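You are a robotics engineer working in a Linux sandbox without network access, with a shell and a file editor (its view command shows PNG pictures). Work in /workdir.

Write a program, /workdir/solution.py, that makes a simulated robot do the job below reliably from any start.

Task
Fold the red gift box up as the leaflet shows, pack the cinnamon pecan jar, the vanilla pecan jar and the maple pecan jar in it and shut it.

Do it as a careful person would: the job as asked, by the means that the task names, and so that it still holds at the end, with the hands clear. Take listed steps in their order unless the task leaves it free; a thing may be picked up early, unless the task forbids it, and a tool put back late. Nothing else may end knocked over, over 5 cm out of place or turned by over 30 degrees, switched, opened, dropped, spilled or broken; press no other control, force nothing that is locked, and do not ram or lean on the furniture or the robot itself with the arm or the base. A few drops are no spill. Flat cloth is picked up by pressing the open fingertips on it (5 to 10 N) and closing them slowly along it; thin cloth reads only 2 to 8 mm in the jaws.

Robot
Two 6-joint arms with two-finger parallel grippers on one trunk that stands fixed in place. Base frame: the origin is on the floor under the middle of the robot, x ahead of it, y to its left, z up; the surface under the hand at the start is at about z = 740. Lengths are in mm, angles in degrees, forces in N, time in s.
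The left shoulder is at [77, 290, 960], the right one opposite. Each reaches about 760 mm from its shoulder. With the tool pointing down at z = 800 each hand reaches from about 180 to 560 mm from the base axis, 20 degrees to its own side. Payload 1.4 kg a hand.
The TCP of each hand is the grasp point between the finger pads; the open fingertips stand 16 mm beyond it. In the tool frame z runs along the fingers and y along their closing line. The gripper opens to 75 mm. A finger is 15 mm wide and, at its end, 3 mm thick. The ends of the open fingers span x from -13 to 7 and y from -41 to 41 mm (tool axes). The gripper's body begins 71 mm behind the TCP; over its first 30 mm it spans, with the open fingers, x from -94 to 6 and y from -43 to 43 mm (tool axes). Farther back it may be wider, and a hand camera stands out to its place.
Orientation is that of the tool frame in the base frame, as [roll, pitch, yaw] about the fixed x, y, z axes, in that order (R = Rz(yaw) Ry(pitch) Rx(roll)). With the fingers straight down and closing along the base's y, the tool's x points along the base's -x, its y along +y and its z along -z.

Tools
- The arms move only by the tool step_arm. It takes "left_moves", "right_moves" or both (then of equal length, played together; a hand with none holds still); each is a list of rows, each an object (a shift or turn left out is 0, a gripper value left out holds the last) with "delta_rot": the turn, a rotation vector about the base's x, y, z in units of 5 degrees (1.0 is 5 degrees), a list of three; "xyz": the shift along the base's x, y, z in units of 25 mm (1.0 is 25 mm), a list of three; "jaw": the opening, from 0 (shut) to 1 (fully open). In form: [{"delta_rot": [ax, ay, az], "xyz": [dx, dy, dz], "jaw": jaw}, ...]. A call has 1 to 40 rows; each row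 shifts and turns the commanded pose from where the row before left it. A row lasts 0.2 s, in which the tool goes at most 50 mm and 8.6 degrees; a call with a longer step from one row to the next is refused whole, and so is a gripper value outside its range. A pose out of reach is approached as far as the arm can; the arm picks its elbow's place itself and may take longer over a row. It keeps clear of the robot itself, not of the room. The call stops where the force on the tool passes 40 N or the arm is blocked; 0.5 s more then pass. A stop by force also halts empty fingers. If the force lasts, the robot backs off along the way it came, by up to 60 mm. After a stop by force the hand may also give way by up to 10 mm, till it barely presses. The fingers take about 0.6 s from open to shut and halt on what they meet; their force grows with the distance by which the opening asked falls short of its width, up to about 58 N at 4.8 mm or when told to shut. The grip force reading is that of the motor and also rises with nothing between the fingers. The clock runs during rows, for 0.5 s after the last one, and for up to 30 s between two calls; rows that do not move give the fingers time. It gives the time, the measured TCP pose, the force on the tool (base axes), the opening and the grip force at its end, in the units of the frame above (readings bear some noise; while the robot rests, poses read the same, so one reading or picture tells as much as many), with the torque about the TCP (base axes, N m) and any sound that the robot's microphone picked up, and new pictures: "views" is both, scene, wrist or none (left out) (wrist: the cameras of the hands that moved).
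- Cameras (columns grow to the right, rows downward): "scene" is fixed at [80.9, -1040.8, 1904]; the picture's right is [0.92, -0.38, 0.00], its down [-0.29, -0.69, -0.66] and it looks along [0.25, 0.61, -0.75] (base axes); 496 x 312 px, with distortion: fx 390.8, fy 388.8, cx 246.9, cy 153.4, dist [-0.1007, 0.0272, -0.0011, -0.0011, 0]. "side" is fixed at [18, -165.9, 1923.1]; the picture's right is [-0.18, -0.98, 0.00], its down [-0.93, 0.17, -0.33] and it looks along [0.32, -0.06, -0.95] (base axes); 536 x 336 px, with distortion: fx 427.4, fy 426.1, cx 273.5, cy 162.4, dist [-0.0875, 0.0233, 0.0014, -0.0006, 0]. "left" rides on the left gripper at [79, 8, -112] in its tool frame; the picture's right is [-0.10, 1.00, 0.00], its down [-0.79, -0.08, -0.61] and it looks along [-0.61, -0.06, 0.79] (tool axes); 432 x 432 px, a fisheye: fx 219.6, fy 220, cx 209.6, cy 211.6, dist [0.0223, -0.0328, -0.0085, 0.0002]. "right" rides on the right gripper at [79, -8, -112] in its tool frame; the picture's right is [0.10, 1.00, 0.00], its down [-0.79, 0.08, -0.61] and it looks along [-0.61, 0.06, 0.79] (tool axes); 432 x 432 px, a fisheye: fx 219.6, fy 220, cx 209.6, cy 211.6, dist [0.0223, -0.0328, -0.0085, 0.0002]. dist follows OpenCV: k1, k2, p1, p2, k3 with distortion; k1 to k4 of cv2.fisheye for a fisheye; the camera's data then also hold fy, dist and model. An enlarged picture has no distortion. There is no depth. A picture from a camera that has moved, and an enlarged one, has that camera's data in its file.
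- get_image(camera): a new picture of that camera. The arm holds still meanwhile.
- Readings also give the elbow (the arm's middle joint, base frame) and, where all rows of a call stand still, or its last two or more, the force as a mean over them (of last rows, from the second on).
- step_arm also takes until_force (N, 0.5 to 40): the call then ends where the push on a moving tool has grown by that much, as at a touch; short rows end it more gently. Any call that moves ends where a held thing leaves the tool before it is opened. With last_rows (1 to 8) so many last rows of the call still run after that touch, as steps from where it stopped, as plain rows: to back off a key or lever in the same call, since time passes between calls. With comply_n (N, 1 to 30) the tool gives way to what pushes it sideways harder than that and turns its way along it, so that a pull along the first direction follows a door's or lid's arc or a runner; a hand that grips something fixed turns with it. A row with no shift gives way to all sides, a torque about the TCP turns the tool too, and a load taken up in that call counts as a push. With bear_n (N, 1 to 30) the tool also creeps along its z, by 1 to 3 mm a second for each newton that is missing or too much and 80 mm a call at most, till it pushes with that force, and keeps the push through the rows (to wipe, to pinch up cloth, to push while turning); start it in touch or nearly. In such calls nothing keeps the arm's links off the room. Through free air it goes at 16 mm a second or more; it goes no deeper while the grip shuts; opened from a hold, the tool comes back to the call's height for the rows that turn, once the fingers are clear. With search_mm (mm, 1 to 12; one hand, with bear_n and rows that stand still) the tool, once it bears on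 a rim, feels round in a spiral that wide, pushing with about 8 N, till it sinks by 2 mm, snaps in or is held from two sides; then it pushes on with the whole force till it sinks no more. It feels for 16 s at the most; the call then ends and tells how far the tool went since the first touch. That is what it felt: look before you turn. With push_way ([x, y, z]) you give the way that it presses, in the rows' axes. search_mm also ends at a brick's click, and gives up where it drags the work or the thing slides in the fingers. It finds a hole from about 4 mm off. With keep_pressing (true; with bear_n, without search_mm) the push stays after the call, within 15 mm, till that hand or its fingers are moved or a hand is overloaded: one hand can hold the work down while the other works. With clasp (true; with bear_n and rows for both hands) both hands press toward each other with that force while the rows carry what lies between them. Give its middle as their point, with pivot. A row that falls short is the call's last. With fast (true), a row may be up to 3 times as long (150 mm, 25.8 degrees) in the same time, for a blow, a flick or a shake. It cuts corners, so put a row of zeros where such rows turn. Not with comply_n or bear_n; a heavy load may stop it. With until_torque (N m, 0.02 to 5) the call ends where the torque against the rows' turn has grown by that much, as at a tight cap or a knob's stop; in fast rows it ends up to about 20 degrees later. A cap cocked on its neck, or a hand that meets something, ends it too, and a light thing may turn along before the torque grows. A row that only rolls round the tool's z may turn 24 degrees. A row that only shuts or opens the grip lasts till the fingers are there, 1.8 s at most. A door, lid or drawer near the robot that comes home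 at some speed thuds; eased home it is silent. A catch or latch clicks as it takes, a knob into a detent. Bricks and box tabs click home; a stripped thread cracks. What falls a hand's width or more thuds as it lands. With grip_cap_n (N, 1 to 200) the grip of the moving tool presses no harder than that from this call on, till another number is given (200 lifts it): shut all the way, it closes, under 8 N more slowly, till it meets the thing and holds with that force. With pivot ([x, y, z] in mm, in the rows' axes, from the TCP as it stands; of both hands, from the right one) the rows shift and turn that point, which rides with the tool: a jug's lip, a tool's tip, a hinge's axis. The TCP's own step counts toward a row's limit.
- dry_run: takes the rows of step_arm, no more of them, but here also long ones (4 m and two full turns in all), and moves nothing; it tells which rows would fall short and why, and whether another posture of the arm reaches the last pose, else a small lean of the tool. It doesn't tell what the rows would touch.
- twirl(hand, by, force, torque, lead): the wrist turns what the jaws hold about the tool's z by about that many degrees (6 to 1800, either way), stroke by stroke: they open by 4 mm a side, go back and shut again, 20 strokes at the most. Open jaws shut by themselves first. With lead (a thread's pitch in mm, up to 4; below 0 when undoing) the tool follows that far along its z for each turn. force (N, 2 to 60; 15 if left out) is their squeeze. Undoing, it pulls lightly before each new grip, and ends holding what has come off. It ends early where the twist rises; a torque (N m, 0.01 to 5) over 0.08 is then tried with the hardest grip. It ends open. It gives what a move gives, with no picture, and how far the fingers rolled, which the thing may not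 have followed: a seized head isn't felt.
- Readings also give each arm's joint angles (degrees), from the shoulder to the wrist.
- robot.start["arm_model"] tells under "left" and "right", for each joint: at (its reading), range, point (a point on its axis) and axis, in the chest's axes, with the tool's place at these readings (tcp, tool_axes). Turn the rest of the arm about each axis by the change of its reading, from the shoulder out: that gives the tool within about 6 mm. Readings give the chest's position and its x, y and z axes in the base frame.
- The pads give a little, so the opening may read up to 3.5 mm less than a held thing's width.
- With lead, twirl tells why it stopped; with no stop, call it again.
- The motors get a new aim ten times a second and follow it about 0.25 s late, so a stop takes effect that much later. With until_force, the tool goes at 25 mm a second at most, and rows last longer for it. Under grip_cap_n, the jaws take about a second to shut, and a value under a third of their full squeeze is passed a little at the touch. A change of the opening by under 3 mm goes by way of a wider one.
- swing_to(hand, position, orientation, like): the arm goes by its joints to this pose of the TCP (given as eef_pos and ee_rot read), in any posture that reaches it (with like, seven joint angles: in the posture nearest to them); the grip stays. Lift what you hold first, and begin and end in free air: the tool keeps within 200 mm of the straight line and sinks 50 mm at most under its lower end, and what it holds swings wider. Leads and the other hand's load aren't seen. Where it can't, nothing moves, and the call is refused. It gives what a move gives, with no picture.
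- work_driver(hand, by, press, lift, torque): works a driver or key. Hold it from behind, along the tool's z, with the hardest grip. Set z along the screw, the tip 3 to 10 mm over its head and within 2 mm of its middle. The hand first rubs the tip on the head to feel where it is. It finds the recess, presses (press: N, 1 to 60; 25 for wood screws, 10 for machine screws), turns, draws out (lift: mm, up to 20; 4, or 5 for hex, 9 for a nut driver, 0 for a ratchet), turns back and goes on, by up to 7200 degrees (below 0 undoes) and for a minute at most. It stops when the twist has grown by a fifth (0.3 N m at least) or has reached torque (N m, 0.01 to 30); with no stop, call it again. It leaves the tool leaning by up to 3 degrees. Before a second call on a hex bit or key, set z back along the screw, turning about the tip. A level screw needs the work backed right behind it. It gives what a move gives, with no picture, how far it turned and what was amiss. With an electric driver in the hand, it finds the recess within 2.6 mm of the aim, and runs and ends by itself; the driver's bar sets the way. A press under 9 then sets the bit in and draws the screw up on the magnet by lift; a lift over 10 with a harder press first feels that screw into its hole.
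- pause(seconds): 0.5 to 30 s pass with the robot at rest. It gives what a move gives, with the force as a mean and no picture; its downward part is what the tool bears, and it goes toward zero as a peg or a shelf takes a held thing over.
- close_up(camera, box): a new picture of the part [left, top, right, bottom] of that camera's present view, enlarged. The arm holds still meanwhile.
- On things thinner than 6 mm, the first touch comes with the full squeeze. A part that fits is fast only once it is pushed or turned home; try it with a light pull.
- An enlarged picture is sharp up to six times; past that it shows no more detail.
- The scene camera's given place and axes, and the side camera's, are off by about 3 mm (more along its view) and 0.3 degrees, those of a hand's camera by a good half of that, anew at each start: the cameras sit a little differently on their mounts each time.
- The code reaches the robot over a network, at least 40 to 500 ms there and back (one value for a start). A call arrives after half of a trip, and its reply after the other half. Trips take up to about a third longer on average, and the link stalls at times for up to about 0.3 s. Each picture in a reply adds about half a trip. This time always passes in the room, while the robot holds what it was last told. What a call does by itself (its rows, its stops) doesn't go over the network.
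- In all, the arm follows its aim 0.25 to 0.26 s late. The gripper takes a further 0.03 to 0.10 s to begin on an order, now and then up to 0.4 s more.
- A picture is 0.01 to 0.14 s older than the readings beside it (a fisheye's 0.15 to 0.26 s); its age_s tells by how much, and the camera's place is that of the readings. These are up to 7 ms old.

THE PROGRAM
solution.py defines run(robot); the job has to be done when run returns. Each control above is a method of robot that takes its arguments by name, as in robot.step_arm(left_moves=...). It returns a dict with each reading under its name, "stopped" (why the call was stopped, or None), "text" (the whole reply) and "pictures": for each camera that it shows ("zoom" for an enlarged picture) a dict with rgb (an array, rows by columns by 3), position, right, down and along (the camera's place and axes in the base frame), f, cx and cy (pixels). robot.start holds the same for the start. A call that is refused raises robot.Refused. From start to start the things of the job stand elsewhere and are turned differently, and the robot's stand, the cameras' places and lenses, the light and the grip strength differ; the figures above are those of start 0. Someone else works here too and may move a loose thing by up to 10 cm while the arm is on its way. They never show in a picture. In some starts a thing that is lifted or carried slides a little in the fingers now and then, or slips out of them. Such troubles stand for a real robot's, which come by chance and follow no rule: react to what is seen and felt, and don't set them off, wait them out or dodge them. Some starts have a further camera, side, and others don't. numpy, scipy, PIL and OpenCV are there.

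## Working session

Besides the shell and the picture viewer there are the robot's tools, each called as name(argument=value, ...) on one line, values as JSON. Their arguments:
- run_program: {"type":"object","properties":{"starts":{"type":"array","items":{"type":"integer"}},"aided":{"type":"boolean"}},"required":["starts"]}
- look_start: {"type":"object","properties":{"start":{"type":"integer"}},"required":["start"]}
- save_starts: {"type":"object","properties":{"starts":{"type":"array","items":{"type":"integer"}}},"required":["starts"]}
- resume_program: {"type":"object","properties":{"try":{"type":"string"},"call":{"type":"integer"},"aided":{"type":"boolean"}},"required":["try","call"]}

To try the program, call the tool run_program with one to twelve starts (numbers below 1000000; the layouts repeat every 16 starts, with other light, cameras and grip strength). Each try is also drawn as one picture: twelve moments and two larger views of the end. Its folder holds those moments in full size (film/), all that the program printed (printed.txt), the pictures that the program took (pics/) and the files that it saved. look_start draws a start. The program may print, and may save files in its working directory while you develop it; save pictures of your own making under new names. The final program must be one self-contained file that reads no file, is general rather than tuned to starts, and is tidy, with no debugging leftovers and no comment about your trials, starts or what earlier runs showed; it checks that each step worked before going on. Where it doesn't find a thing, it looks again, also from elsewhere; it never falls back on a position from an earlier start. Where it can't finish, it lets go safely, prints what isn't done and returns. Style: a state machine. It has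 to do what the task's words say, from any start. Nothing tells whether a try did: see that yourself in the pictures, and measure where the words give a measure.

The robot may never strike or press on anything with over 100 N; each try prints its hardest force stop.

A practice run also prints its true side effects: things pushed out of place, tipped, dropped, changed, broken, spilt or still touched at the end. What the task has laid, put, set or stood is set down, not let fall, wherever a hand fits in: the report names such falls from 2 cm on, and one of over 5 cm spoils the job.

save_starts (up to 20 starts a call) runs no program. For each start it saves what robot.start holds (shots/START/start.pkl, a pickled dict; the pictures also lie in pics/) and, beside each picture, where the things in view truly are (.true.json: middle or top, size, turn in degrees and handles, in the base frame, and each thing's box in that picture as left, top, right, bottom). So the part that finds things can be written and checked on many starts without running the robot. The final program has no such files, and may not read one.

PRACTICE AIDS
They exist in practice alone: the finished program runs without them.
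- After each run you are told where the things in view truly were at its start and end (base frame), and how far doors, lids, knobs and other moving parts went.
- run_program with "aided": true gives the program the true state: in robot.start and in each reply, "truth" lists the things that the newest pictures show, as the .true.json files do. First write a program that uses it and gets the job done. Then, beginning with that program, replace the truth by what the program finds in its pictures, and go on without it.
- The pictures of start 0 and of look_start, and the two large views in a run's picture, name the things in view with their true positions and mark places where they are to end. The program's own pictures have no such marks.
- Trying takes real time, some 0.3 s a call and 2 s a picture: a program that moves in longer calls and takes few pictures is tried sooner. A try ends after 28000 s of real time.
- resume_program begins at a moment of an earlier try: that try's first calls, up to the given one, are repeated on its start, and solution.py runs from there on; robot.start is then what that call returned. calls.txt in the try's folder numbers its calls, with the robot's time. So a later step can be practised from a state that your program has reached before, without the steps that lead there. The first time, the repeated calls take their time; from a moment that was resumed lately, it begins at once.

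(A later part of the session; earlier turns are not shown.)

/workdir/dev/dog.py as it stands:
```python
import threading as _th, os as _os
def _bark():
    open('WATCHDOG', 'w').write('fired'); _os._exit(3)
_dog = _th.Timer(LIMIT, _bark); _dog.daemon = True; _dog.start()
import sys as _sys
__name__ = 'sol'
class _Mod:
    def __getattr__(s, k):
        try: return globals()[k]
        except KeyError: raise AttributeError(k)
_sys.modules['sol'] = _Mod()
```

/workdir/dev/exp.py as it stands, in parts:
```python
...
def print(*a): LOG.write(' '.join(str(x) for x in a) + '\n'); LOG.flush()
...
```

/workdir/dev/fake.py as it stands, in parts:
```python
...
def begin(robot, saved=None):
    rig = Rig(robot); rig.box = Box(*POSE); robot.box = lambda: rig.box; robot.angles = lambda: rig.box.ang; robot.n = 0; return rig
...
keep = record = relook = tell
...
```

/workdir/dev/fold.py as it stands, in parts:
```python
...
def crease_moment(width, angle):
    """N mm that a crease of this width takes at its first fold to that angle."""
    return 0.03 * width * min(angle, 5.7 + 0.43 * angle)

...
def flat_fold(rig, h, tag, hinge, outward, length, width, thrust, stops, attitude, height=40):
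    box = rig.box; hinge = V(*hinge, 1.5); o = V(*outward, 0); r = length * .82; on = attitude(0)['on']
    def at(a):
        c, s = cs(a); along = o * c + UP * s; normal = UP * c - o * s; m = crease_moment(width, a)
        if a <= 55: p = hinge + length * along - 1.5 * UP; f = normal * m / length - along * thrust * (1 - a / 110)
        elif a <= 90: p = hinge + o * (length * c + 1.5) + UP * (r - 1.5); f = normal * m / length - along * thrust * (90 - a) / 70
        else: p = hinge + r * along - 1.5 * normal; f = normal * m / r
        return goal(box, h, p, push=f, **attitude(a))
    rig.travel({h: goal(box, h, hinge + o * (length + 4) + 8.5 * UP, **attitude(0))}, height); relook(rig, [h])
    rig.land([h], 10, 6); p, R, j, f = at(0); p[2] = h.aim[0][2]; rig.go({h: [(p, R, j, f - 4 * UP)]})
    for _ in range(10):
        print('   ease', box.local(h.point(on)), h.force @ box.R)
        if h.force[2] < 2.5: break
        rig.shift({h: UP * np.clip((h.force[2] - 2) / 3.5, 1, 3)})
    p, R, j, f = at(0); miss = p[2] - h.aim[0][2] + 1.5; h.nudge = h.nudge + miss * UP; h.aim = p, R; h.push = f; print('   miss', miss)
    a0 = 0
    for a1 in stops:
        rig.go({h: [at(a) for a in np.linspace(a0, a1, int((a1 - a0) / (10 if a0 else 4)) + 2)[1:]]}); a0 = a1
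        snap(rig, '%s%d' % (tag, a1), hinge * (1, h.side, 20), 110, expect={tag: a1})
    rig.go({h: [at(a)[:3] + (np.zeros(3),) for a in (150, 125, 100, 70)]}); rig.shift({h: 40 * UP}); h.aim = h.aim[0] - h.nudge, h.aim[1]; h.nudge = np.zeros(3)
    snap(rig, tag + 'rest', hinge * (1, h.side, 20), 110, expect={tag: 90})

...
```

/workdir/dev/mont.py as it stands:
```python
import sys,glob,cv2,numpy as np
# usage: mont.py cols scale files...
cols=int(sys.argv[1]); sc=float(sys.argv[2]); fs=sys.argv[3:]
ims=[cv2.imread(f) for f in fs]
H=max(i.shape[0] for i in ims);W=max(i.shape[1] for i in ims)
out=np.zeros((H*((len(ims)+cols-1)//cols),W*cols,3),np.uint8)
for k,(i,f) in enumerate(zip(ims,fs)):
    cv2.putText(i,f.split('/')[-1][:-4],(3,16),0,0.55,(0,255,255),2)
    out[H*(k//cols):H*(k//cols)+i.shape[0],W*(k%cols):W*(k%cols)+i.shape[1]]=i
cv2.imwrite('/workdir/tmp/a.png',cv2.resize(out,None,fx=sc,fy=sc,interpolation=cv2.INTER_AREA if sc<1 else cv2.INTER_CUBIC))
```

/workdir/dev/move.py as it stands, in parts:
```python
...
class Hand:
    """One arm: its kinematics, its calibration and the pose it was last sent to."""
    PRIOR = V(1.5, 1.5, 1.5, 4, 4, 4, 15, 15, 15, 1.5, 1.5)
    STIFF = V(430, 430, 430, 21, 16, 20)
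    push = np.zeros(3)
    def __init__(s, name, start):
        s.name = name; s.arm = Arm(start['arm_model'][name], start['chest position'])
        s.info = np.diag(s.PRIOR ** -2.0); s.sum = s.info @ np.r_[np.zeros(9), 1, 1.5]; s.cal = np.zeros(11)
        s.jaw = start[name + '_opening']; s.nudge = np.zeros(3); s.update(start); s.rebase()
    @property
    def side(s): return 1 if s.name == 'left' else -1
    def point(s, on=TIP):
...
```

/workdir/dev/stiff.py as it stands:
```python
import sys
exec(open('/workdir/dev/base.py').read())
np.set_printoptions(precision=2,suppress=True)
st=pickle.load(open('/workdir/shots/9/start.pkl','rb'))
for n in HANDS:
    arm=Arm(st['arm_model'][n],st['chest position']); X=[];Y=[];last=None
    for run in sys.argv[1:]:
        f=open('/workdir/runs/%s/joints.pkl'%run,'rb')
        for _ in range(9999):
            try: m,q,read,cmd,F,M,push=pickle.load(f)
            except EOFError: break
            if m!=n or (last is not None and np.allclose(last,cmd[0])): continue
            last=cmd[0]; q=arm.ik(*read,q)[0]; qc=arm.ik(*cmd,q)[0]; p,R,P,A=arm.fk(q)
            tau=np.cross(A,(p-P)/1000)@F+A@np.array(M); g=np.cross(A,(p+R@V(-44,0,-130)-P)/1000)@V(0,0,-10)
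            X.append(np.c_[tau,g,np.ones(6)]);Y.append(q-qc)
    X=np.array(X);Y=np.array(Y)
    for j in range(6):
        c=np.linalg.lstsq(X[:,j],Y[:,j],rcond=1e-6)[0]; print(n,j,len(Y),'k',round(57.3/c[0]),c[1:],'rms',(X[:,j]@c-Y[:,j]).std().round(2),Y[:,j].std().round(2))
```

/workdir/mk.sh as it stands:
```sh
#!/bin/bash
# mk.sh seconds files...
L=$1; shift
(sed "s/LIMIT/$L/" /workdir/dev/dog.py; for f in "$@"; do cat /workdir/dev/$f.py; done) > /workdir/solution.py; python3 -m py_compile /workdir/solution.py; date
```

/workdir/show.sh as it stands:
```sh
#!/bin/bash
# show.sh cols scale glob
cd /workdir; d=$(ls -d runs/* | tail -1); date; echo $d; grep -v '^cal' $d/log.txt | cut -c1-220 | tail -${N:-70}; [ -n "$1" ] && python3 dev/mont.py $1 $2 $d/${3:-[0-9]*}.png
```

resume_program(try="024_start9", call=34, aided=true)

```text
start 9: the program ran to its end; ended at 139 s after 71 calls; force stops 0; side effects: gift box is still touched; picture: runs/026_start9/film.png
truly, at the start (base frame, mm): red gift box middle [388.0, 30.0, 741.0], turned -82.0 degrees; cinnamon pecan jar middle [518.0, 240.0, 761.0], turned -59.0 degrees; red gift box inside top [392.0, 31.0, 743.0], turned -82.0 degrees; vanilla pecan jar middle [604.0, 217.0, 761.0], turned 11.0 degrees; maple pecan jar middle [361.0, -273.0, 761.0], turned -90.0 degrees; red gift box right front ear middle [319.0, -106.0, 741.0], turned to -0.0 degrees (shut 90.0, open 0.0); red gift box right outer wall middle [407.0, -104.0, 741.0], turned to -0.0 degrees (shut 90.0, open 0.0); red gift box front wall middle [300.0, 18.0, 741.0], turned to 0.0 degrees (shut 90.0, open 0.0); red gift box right wall top middle [412.0, -140.0, 741.0], turned to 0.0 degrees (shut 90.0, open 0.0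); red gift box right inner wall middle [417.0, -175.0, 741.0], turned to 0.0 degrees (shut 90.0, open 0.0); red gift box right back ear middle [492.0, -81.0, 741.0], turned to 0.0 degrees (shut 90.0, open 0.0); large flame ring middle [355.0, 380.0, 749.0], turned -81.0 degrees; red gift box back wall middle [476.0, 43.0, 741.0], turned to -0.0 degrees (shut 90.0, open 0.0); red gift box left front ear middle [284.0, 142.0, 741.0], turned to -0.0 degrees (shut 90.0, open 0.0); red gift box left outer wall middle [369.0, 165.0, 741.0], turned to -0.0 degrees (shut 90.0, open 0.0); red gift box right lid wing middle [579.0, -60.0, 741.0], turned to 0.0 degrees (shut 90.0, open 0.0)
truly, at the end (base frame, mm): red gift box middle [403.0, 14.0, 741.0], turned -85.0 degrees; cinnamon pecan jar middle [518.0, 240.0, 761.0], turned -59.0 degrees; red gift box inside top [407.0, 14.0, 743.0], turned -85.0 degrees; vanilla pecan jar middle [604.0, 217.0, 761.0], turned 11.0 degrees; maple pecan jar middle [361.0, -273.0, 761.0], turned -90.0 degrees; red gift box right front ear middle [326.0, -119.0, 743.0], turned to 2.9 degrees (shut 90.0, open 0.0); red gift box left back ear middle [479.0, 146.0, 742.0], turned to 0.1 degrees (shut 90.0, open 0.0); red gift box left outer wall middle [391.0, 149.0, 742.0], turned to 0.0 degrees (shut 90.0, open 0.0); red gift box back wall middle [491.0, 21.0, 741.0], turned to 0.0 degrees (shut 90.0, open 0.0); red gift box right outer wall middle [415.0, -122.0, 742.0], turned to 0.3 degrees (shut 90.0, open 0.0); red gift box left wall top middle [388.0, 185.0, 742.0], turned to -0.0 degrees (shut 90.0, open 0.0); red gift box right wall top middle [418.0, -158.0, 742.0], turned to 0.3 degrees (shut 90.0, open 0.0); red gift box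 front wall middle [314.0, 6.0, 742.0], turned to 0.6 degrees (shut 90.0, open 0.0); red gift box right inner wall middle [421.0, -193.0, 742.0], turned to 0.3 degrees (shut 90.0, open 0.0); red gift box left front ear middle [304.0, 130.0, 742.0], turned to 0.0 degrees (shut 90.0, open 0.0); red gift box left inner wall middle [385.0, 220.0, 742.0], turned to -0.0 degrees (shut 90.0, open 0.0)
truly, parts that move: red gift box right front ear turns from 90 (shut) to 0 (open) degrees: -0 at the start, -0 to 14.6 on the way, 2.9 at the end; red gift box right outer wall turns from 90 (shut) to 0 (open) degrees: -0 at the start, -0 to 10 on the way, 0.3 at the end; red gift box front wall turns from 90 (shut) to 0 (open) degrees: 0 at the start, 0 to 4.3 on the way, 0.6 at the end; red gift box right wall top turns from 90 (shut) to 0 (open) degrees: 0 at the start, 0 to 5.4 on the way, 0.3 at the end; red gift box right inner wall turns from 90 (shut) to 0 (open) degrees: 0 at the start, 0 to 4.8 on the way, 0.3 at the end; red gift box right back ear turns from 90 (shut) to 0 (open) degrees: 0 at the start, 0 to 0 on the way, 0 at the end; red gift box back wall turns from 90 (shut) to 0 (open) degrees: -0 at the start, -0 to 0.1 on the way, 0 at the end; red gift box left front ear turns from 90 (shut) to 0 (open) degrees: -0 at the start, -0 to -0 on the way, 0 at the end
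```

```bash
cd /workdir; ./show.sh 7 0.42
```

```text
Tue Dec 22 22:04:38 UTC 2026
runs/026_start9
   relook right [113] [ 0.4 -2.  -1.4 -0.5  0.3 -0.1]
front ease [-118.7  -57.2    2.5] [-3.3  2.9  5. ] [-0.6 -4.9 90.2] 0.1
front ease [-118.6  -57.3    2.6] [-2.3  2.   2.4] [-0.6 -4.9 90.2] 0.1
front z3 [-118.   -57.5    3. ] [-2.9  0.8 -1.7] [-0.5 -4.9 90.1] 0.1
front z6 [-117.4  -57.9    4.5] [-1.9  1.  -2.1] [-0.6 -5.1 90.1] 1.2
front z10 [-116.8  -58.1    8. ] [-3.6 -0.9 -2.8] [-0.6 -5.2 90.2] 4.3
front z15 [-100.7  -50.4   14. ] [-1.3 -0.3 -2.2] [ 0.5 -8.8 90.4] 0.5
front z21 [-96.7 -48.9  19.9] [ 0.6  0.5 -1.6] [ 0.9 -9.3 90.6] 0.5
front z29 [-93.8 -49.8  27.6] [-0.1  1.2 -1.4] [ 0.8 -9.3 90.7] 0.5
front z39 [-88.9 -49.9  37.6] [-0.4  0.9 -2.1] [ 0.8 -9.4 90.6] 0.5
   relook right [170] [-5.4  0.5  1.8  0.3 -0.1 -1. ]
outerR ease [  -0.4 -238.6   -0.4] [-3.3 -3.5  5.2] [ 4.3  0.3 -0.1] 0.2
outerR ease [  -0.2 -238.3   -0.1] [-2.6 -3.1  3.4] [ 4.3  0.3 -0.1] 0.2
outerR ease [  -0.2 -236.2    0. ] [-1.5 -1.7  2.3] [ 4.7  0.3 -0.1] 0.2
outerR z3 [  -0.1 -235.6    0.5] [ 1.9 -1.8 -0.9] [ 4.8  0.2 -0.1] 0.2
outerR z6 [  -0.  -235.5    2.8] [ 1.2 -3.4 -2. ] [ 4.8  0.2 -0.1] 1.0
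outerR z10 [  -0.  -235.5    7. ] [ 0.9 -3.5 -2. ] [ 4.8  0.2 -0.1] 2.3
outerR z15 [  -0.  -235.4   11.4] [-0.5 -2.8 -0.8] [ 4.8  0.4 -0.1] 3.3
outerR z21 [   0.4 -235.4   18.6] [ 0.8 -1.2 -1.9] [ 5.   0.3 -0.1] 5.1
outerR z29 [   0.1 -234.    26. ] [-0.2 -3.  -1.5] [ 5.4  0.2 -0.2] 7.1
outerR z39 [   0.3 -233.5   35.2] [-1.1 -0.8 -2. ] [ 6.1  0.1 -0.4] 10.0
   relook right [168] [-2.4  2.7 -1.5 -0.1 -0.3 -0.9]
fearR ease [ -84.5 -153.7    0.5] [-2.2 -5.7  6.4] [3.6 0.1 0.7] 0.0
fearR ease [ -84.6 -152.4    1. ] [ 0.8 -1.8  2.8] [3.9 0.1 0.6] 0.0
fearR ease [ -84.3 -151.8    1.2] [ 0.9 -2.5  1.6] [4.1 0.1 0.6] 0.0
fearR z3 [ -84.1 -151.     3.1] [ 0.7 -1.9 -1.5] [4.3 0.1 0.6] 1.7
fearR z6 [ -83.9 -151.1    6.3] [ 1.9 -1.  -1.9] [ 4.3 -0.   0.6] 5.0
fearR z10 [ -83.9 -150.7    9.2] [-1.1 -1.4 -2.3] [4.4 0.1 0.5] 8.3
fearR z15 [ -83.8 -150.4   14.9] [ 0.8  0.  -2.2] [4.8 0.  0.4] 14.6
fearR z21 [ -81.2 -146.    19.9] [-0.2 -0.6 -1.9] [ 6.5 -0.5  0.2] 2.9
fearR z29 [ -78.6 -147.2   28.5] [ 2.6  2.3 -1.6] [ 6.8 -1.  -0.2] 2.9
fearR z39 [ -80.1 -154.1   38.2] [-0.1  0.7 -2.6] [ 6.9 -0.9 -0.3] 2.9
```

View /workdir/tmp/a.png

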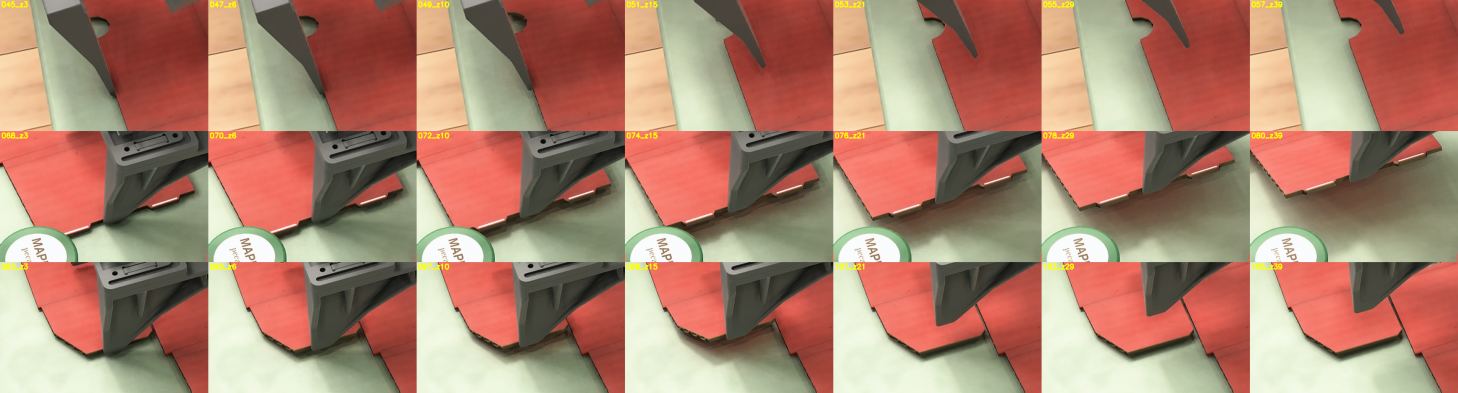

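```bash
cd /workdir; python3 - <<'E'
s=open('dev/stiff.py').read()
a=s.index("        c=np.linalg")
s=s[:a]+'''        M=np.c_[np.radians(Y[:,j]),X[:,j,1:]]; c=np.linalg.lstsq(M,X[:,j,0],rcond=1e-4)[0]; print(n,j,len(Y),'k',c[0].round(1),'grav deg/Nm',(-c[1]/c[0]*57.3).round(2),'const deg',(-c[2]/c[0]*57.3).round(2),'rms Nm',(M@c-X[:,j,0]).std().round(2),X[:,j,0].std().round(2))
'''
open('dev/stiff.py','w').write(s)
E
python3 dev/stiff.py 022_start9 023_start9 024_start9 025_start9 026_start9
```

```text
left 0 26 k 254.1 grav deg/Nm -0.0 const deg 0.03 rms Nm 0.39 0.47
left 1 26 k 366.4 grav deg/Nm 0.1 const deg -0.48 rms Nm 1.06 4.24
left 2 26 k 288.6 grav deg/Nm -0.92 const deg 2.05 rms Nm 1.67 2.37
left 3 26 k 12.2 grav deg/Nm 11.22 const deg -2.15 rms Nm 0.44 0.54
left 4 26 k 12.3 grav deg/Nm 12.08 const deg -0.51 rms Nm 0.11 0.58
left 5 26 k 11.3 grav deg/Nm 0.03 const deg -0.09 rms Nm 0.05 0.1
right 0 185 k 194.0 grav deg/Nm -0.0 const deg 0.03 rms Nm 0.56 0.79
right 1 185 k 253.4 grav deg/Nm -0.2 const deg 0.78 rms Nm 1.11 1.96
right 2 185 k 127.0 grav deg/Nm 0.12 const deg 0.19 rms Nm 1.07 1.27
right 3 185 k 10.7 grav deg/Nm 1.63 const deg -0.52 rms Nm 0.52 0.6
right 4 185 k 12.8 grav deg/Nm 0.22 const deg 0.07 rms Nm 0.12 0.33
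right 5 185 k 9.7 grav deg/Nm -0.14 const deg 0.07 rms Nm 0.07 0.11
```

```bash
cd /workdir; sed -i 's/STIFF = V(430, 430, 430, 21, 16, 20)/STIFF = V(250, 350, 330, 13, 12.5, 10)/' dev/move.py
sed -i 's/return 0.03 \* width/return 0.02 * width/; s/(10 if a0 else 4)/(8 if a0 else 2)/' dev/fold.py
cat > dev/e9.py <<'E'
def run(robot):
    rig = begin(robot, '024_start9/held'); box = rig.box; L, R = rig.hands['left'], rig.hands['right']
    flat_fold(rig, R, 'front', (-56.5, 35), (-1, 0), 65.2, 200, 8, (20, 50, 90, 140, 178), lambda a: dict(out=np.interp(a, (40, 110), (0, 33)), back=np.interp(a, (0, 90, 150), (4, 4, -6)), spin=-90, jaw=75, on=(0, -37.5, 16)))
    keep(rig, 'front')
    flat_fold(rig, R, 'bearR', (84, 100), (0, 1), 52, 60, 5, (25, 55, 90, 178), lambda a: dict(out=np.interp(a, (0, 120, 170), (4, 4, 4)), back=np.interp(a, (40, 100), (0, 22)), spin=0, jaw=(j := np.interp(a, (90, 150), (75, 35))), on=(0, j / 2, 16)), height=90)
    keep(rig, 'bear')
E
./mk.sh 900 base model see move exp fold e9; python3 dev/fake.py 401 14 4 | cut -d'|' -f1 | grep -v miss
```

```text
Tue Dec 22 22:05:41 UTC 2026
   ease [-121.7  -35.    -0. ] [ 0.   0.  50.5]
   ease [-121.7  -35.     3. ] [ 0.   0.  14.5]
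   ease [-121.7  -35.     6. ] [0. 0. 0.]
front20        t=10  
front50        t=12  
front90        t=14  
front140       t=16  
front178       t=18  
frontrest      t=21  
   ease [  84. -152.   -0.] [ 0.   0.  50.5]
   ease [  84. -152.    3.] [ 0.   0.  14.5]
   ease [  84. -152.    6.] [0. 0. 0.]
bearR25        t=32  
bearR55        t=34  
bearR90        t=36  
bearR178       t=39  
bearRrest      t=42  
```

resume_program(try="024_start9", call=34, aided=true)

```text
start 9: the program ran to its end; ended at 105 s after 42 calls; force stops 0; side effects: gift box is still touched; picture: runs/027_start9/film.png
truly, at the start (base frame, mm): red gift box middle [388.0, 30.0, 741.0], turned -82.0 degrees; cinnamon pecan jar middle [518.0, 240.0, 761.0], turned -59.0 degrees; red gift box inside top [392.0, 31.0, 743.0], turned -82.0 degrees; vanilla pecan jar middle [604.0, 217.0, 761.0], turned 11.0 degrees; maple pecan jar middle [361.0, -273.0, 761.0], turned -90.0 degrees; red gift box right front ear middle [319.0, -106.0, 741.0], turned to -0.0 degrees (shut 90.0, open 0.0); red gift box right outer wall middle [407.0, -104.0, 741.0], turned to -0.0 degrees (shut 90.0, open 0.0); red gift box front wall middle [300.0, 18.0, 741.0], turned to 0.0 degrees (shut 90.0, open 0.0); red gift box right wall top middle [412.0, -140.0, 741.0], turned to 0.0 degrees (shut 90.0, open 0.0); red gift box right inner wall middle [417.0, -175.0, 741.0], turned to 0.0 degrees (shut 90.0, open 0.0); red gift box right back ear middle [492.0, -81.0, 741.0], turned to 0.0 degrees (shut 90.0, open 0.0); large flame ring middle [355.0, 380.0, 749.0], turned -81.0 degrees; red gift box back wall middle [476.0, 43.0, 741.0], turned to -0.0 degrees (shut 90.0, open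 0.0); red gift box left front ear middle [284.0, 142.0, 741.0], turned to -0.0 degrees (shut 90.0, open 0.0); red gift box left outer wall middle [369.0, 165.0, 741.0], turned to -0.0 degrees (shut 90.0, open 0.0); red gift box right lid wing middle [579.0, -60.0, 741.0], turned to 0.0 degrees (shut 90.0, open 0.0)
truly, at the end (base frame, mm): red gift box middle [404.0, 13.0, 741.0], turned -84.0 degrees; cinnamon pecan jar middle [518.0, 240.0, 761.0], turned -59.0 degrees; red gift box inside top [408.0, 14.0, 743.0], turned -84.0 degrees; vanilla pecan jar middle [604.0, 217.0, 761.0], turned 11.0 degrees; maple pecan jar middle [361.0, -273.0, 761.0], turned -90.0 degrees; red gift box left back ear middle [479.0, 146.0, 742.0], turned to 0.1 degrees (shut 90.0, open 0.0); red gift box left outer wall middle [390.0, 148.0, 742.0], turned to 0.1 degrees (shut 90.0, open 0.0); red gift box back wall middle [493.0, 22.0, 741.0], turned to 0.0 degrees (shut 90.0, open 0.0); red gift box right back ear middle [504.0, -102.0, 742.0], turned to 2.2 degrees (shut 90.0, open 0.0); red gift box left wall top middle [387.0, 184.0, 742.0], turned to -0.0 degrees (shut 90.0, open 0.0); red gift box right outer wall middle [418.0, -122.0, 742.0], turned to 0.4 degrees (shut 90.0, open 0.0); red gift box left front ear middle [304.0, 129.0, 742.0], turned to 0.0 degrees (shut 90.0, open 0.0); red gift box right lid wing middle [592.0, -85.0, 742.0], turned to 0.1 degrees (shut 90.0, open 0.0); red gift box left inner wall middle [383.0, 219.0, 742.0], turned to -0.0 degrees (shut 90.0, open 0.0); red gift box front wall middle [316.0, 4.0, 742.0], turned to -0.0 degrees (shut 90.0, open 0.0); red gift box left lid wing middle [568.0, 146.0, 742.0], turned to 0.0 degrees (shut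 90.0, open 0.0)
truly, parts that move: red gift box right front ear turns from 90 (shut) to 0 (open) degrees: -0 at the start, -0 to -0 on the way, 0 at the end; red gift box right outer wall turns from 90 (shut) to 0 (open) degrees: -0 at the start, -0 to 0.5 on the way, 0.4 at the end; red gift box front wall turns from 90 (shut) to 0 (open) degrees: 0 at the start, 0 to 0.1 on the way, -0 at the end; red gift box right wall top turns from 90 (shut) to 0 (open) degrees: 0 at the start, 0 to 0 on the way, -0 at the end; red gift box right inner wall turns from 90 (shut) to 0 (open) degrees: 0 at the start, 0 to 0 on the way, -0 at the end; red gift box right back ear turns from 90 (shut) to 0 (open) degrees: 0 at the start, 0 to 2.2 on the way, 2.2 at the end; red gift box back wall turns from 90 (shut) to 0 (open) degrees: -0 at the start, -0 to 0.1 on the way, 0 at the end; red gift box left front ear turns from 90 (shut) to 0 (open) degrees: -0 at the start, -0 to -0 on the way, 0 at the end
```

```bash
cd /workdir; ./show.sh 6 0.45
```

```text
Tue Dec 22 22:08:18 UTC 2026
runs/027_start9
   relook right [109] [ 0.2 -1.7 -1.8 -0.6  0.2  0. ]
   ease [-116.1  -38.2    2.6] [-9.1 -5.7  1.3]
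   miss -1.3181818181818699
   front20 | l 37,63,-1 e -1,1,-2 F 0,1,24 o0 | r -55,-28,27 e 26,7,2 F -1,1,-2 o74
# 44 front20 t 61.6 box 404 13 741 6 0 
   front50 | l 37,63,-1 e 0,1,-2 F 0,1,24 o0 | r -43,-32,53 e 18,3,1 F 2,3,-1 o74
# 46 front50 t 63.8 box 404 13 741 6 0 
   front90 | l 37,63,-1 e 0,1,-2 F 0,1,24 o0 | r -7,-36,57 e 14,0,2 F 3,1,-2 o74
# 48 front90 t 66.3 box 404 13 741 6 0 
   front140 | l 37,63,-1 e 0,1,-2 F 0,-1,23 o0 | r 36,-37,33 e 15,-4,-1 F -4,-1,1 o74
# 50 front140 t 69.0 box 404 13 741 6 0 
   front178 | l 37,63,-1 e 0,1,-2 F 0,1,24 o0 | r 34,-37,6 e 0,-4,4 F -4,-4,16 o74
# 52 front178 t 71.5 box 404 13 741 6 0 
   frontrest | l 37,63,-1 e -1,1,-2 F 0,1,24 o0 | r -43,-36,96 e 0,0,-2 F 1,0,-2 o75
# 55 frontrest t 75.1 box 404 13 741 6 0 
KEEP front 55
   relook right [122] [-1.8 -0.1  1.7  0.   0.   0.3]
   ease [  83.5 -147.4   -0.4] [-7.4 -5.9  3.5]
   ease [  83.6 -147.1   -0.1] [-7.7 -6.6  2.7]
   ease [  83.7 -147.3    0.1] [-0.2 -3.5  4.5]
   ease [  83.8 -147.1    0.5] [ 6.8 -1.   4.4]
   ease [  83.8 -147.3    0.9] [-5.2 -5.2  1.2]
   miss -2.5
   bearR25 | l 37,63,-1 e -1,1,-2 F 1,1,24 o0 | r 87,-99,24 e 3,11,-1 F -3,-1,1 o74
# 67 bearR25 t 92.3 box 404 13 741 6 0 bearR=2
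   bearR55 | l 37,63,-1 e -1,1,-2 F 0,0,24 o0 | r 83,-87,42 e -1,5,-4 F -2,-2,0 o74
# 69 bearR55 t 94.6 box 404 13 741 6 0 bearR=2
   bearR90 | l 37,63,-1 e -1,1,-2 F 1,2,24 o0 | r 84,-62,44 e 0,2,-2 F 5,3,-1 o74
# 71 bearR90 t 96.9 box 404 13 741 6 0 bearR=2
   bearR178 | l 37,63,-1 e -1,1,-2 F 0,1,24 o0 | r 78,-43,4 e -6,-3,-1 F -1,-1,5 o35
# 73 bearR178 t 100.7 box 404 13 741 6 0 bearR=2
   bearRrest | l 37,63,-1 e -1,1,-2 F 0,2,24 o0 | r 85,-83,85 e 1,-1,-2 F -3,-1,-1 o74
# 76 bearRrest t 104.3 box 404 13 741 6 0 bearR=2
KEEP bear 76
```

```bash
cd /workdir; ls; cat mk.sh show.sh; wc -l dev/*.py
```

```text
__pycache__
dev
mk.sh
pics
runs
shots
show.sh
solution.py
start0
tmp
#!/bin/bash
# mk.sh seconds files...
L=$1; shift
(sed "s/LIMIT/$L/" /workdir/dev/dog.py; for f in "$@"; do cat /workdir/dev/$f.py; done) > /workdir/solution.py; python3 -m py_compile /workdir/solution.py; date
#!/bin/bash
# show.sh cols scale glob
cd /workdir; d=$(ls -d runs/* | tail -1); date; echo $d; grep -v '^cal' $d/log.txt | cut -c1-220 | tail -${N:-70}; [ -n "$1" ] && python3 dev/mont.py $1 $2 $d/${3:-[0-9]*}.png
   73 dev/base.py
   43 dev/cal1.py
   23 dev/cal2.py
   11 dev/dog.py
   26 dev/e1.py
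   31 dev/e2.py
   15 dev/e3.py
   17 dev/e4.py
   18 dev/e5.py
   20 dev/e6.py
   25 dev/e7.py
   18 dev/e8.py
    6 dev/e9.py
   66 dev/exp.py
   77 dev/fake.py
   38 dev/fold.py
   58 dev/model.py
   10 dev/mont.py
  110 dev/move.py
    5 dev/off.py
   66 dev/see.py
   18 dev/stiff.py
  774 total
```

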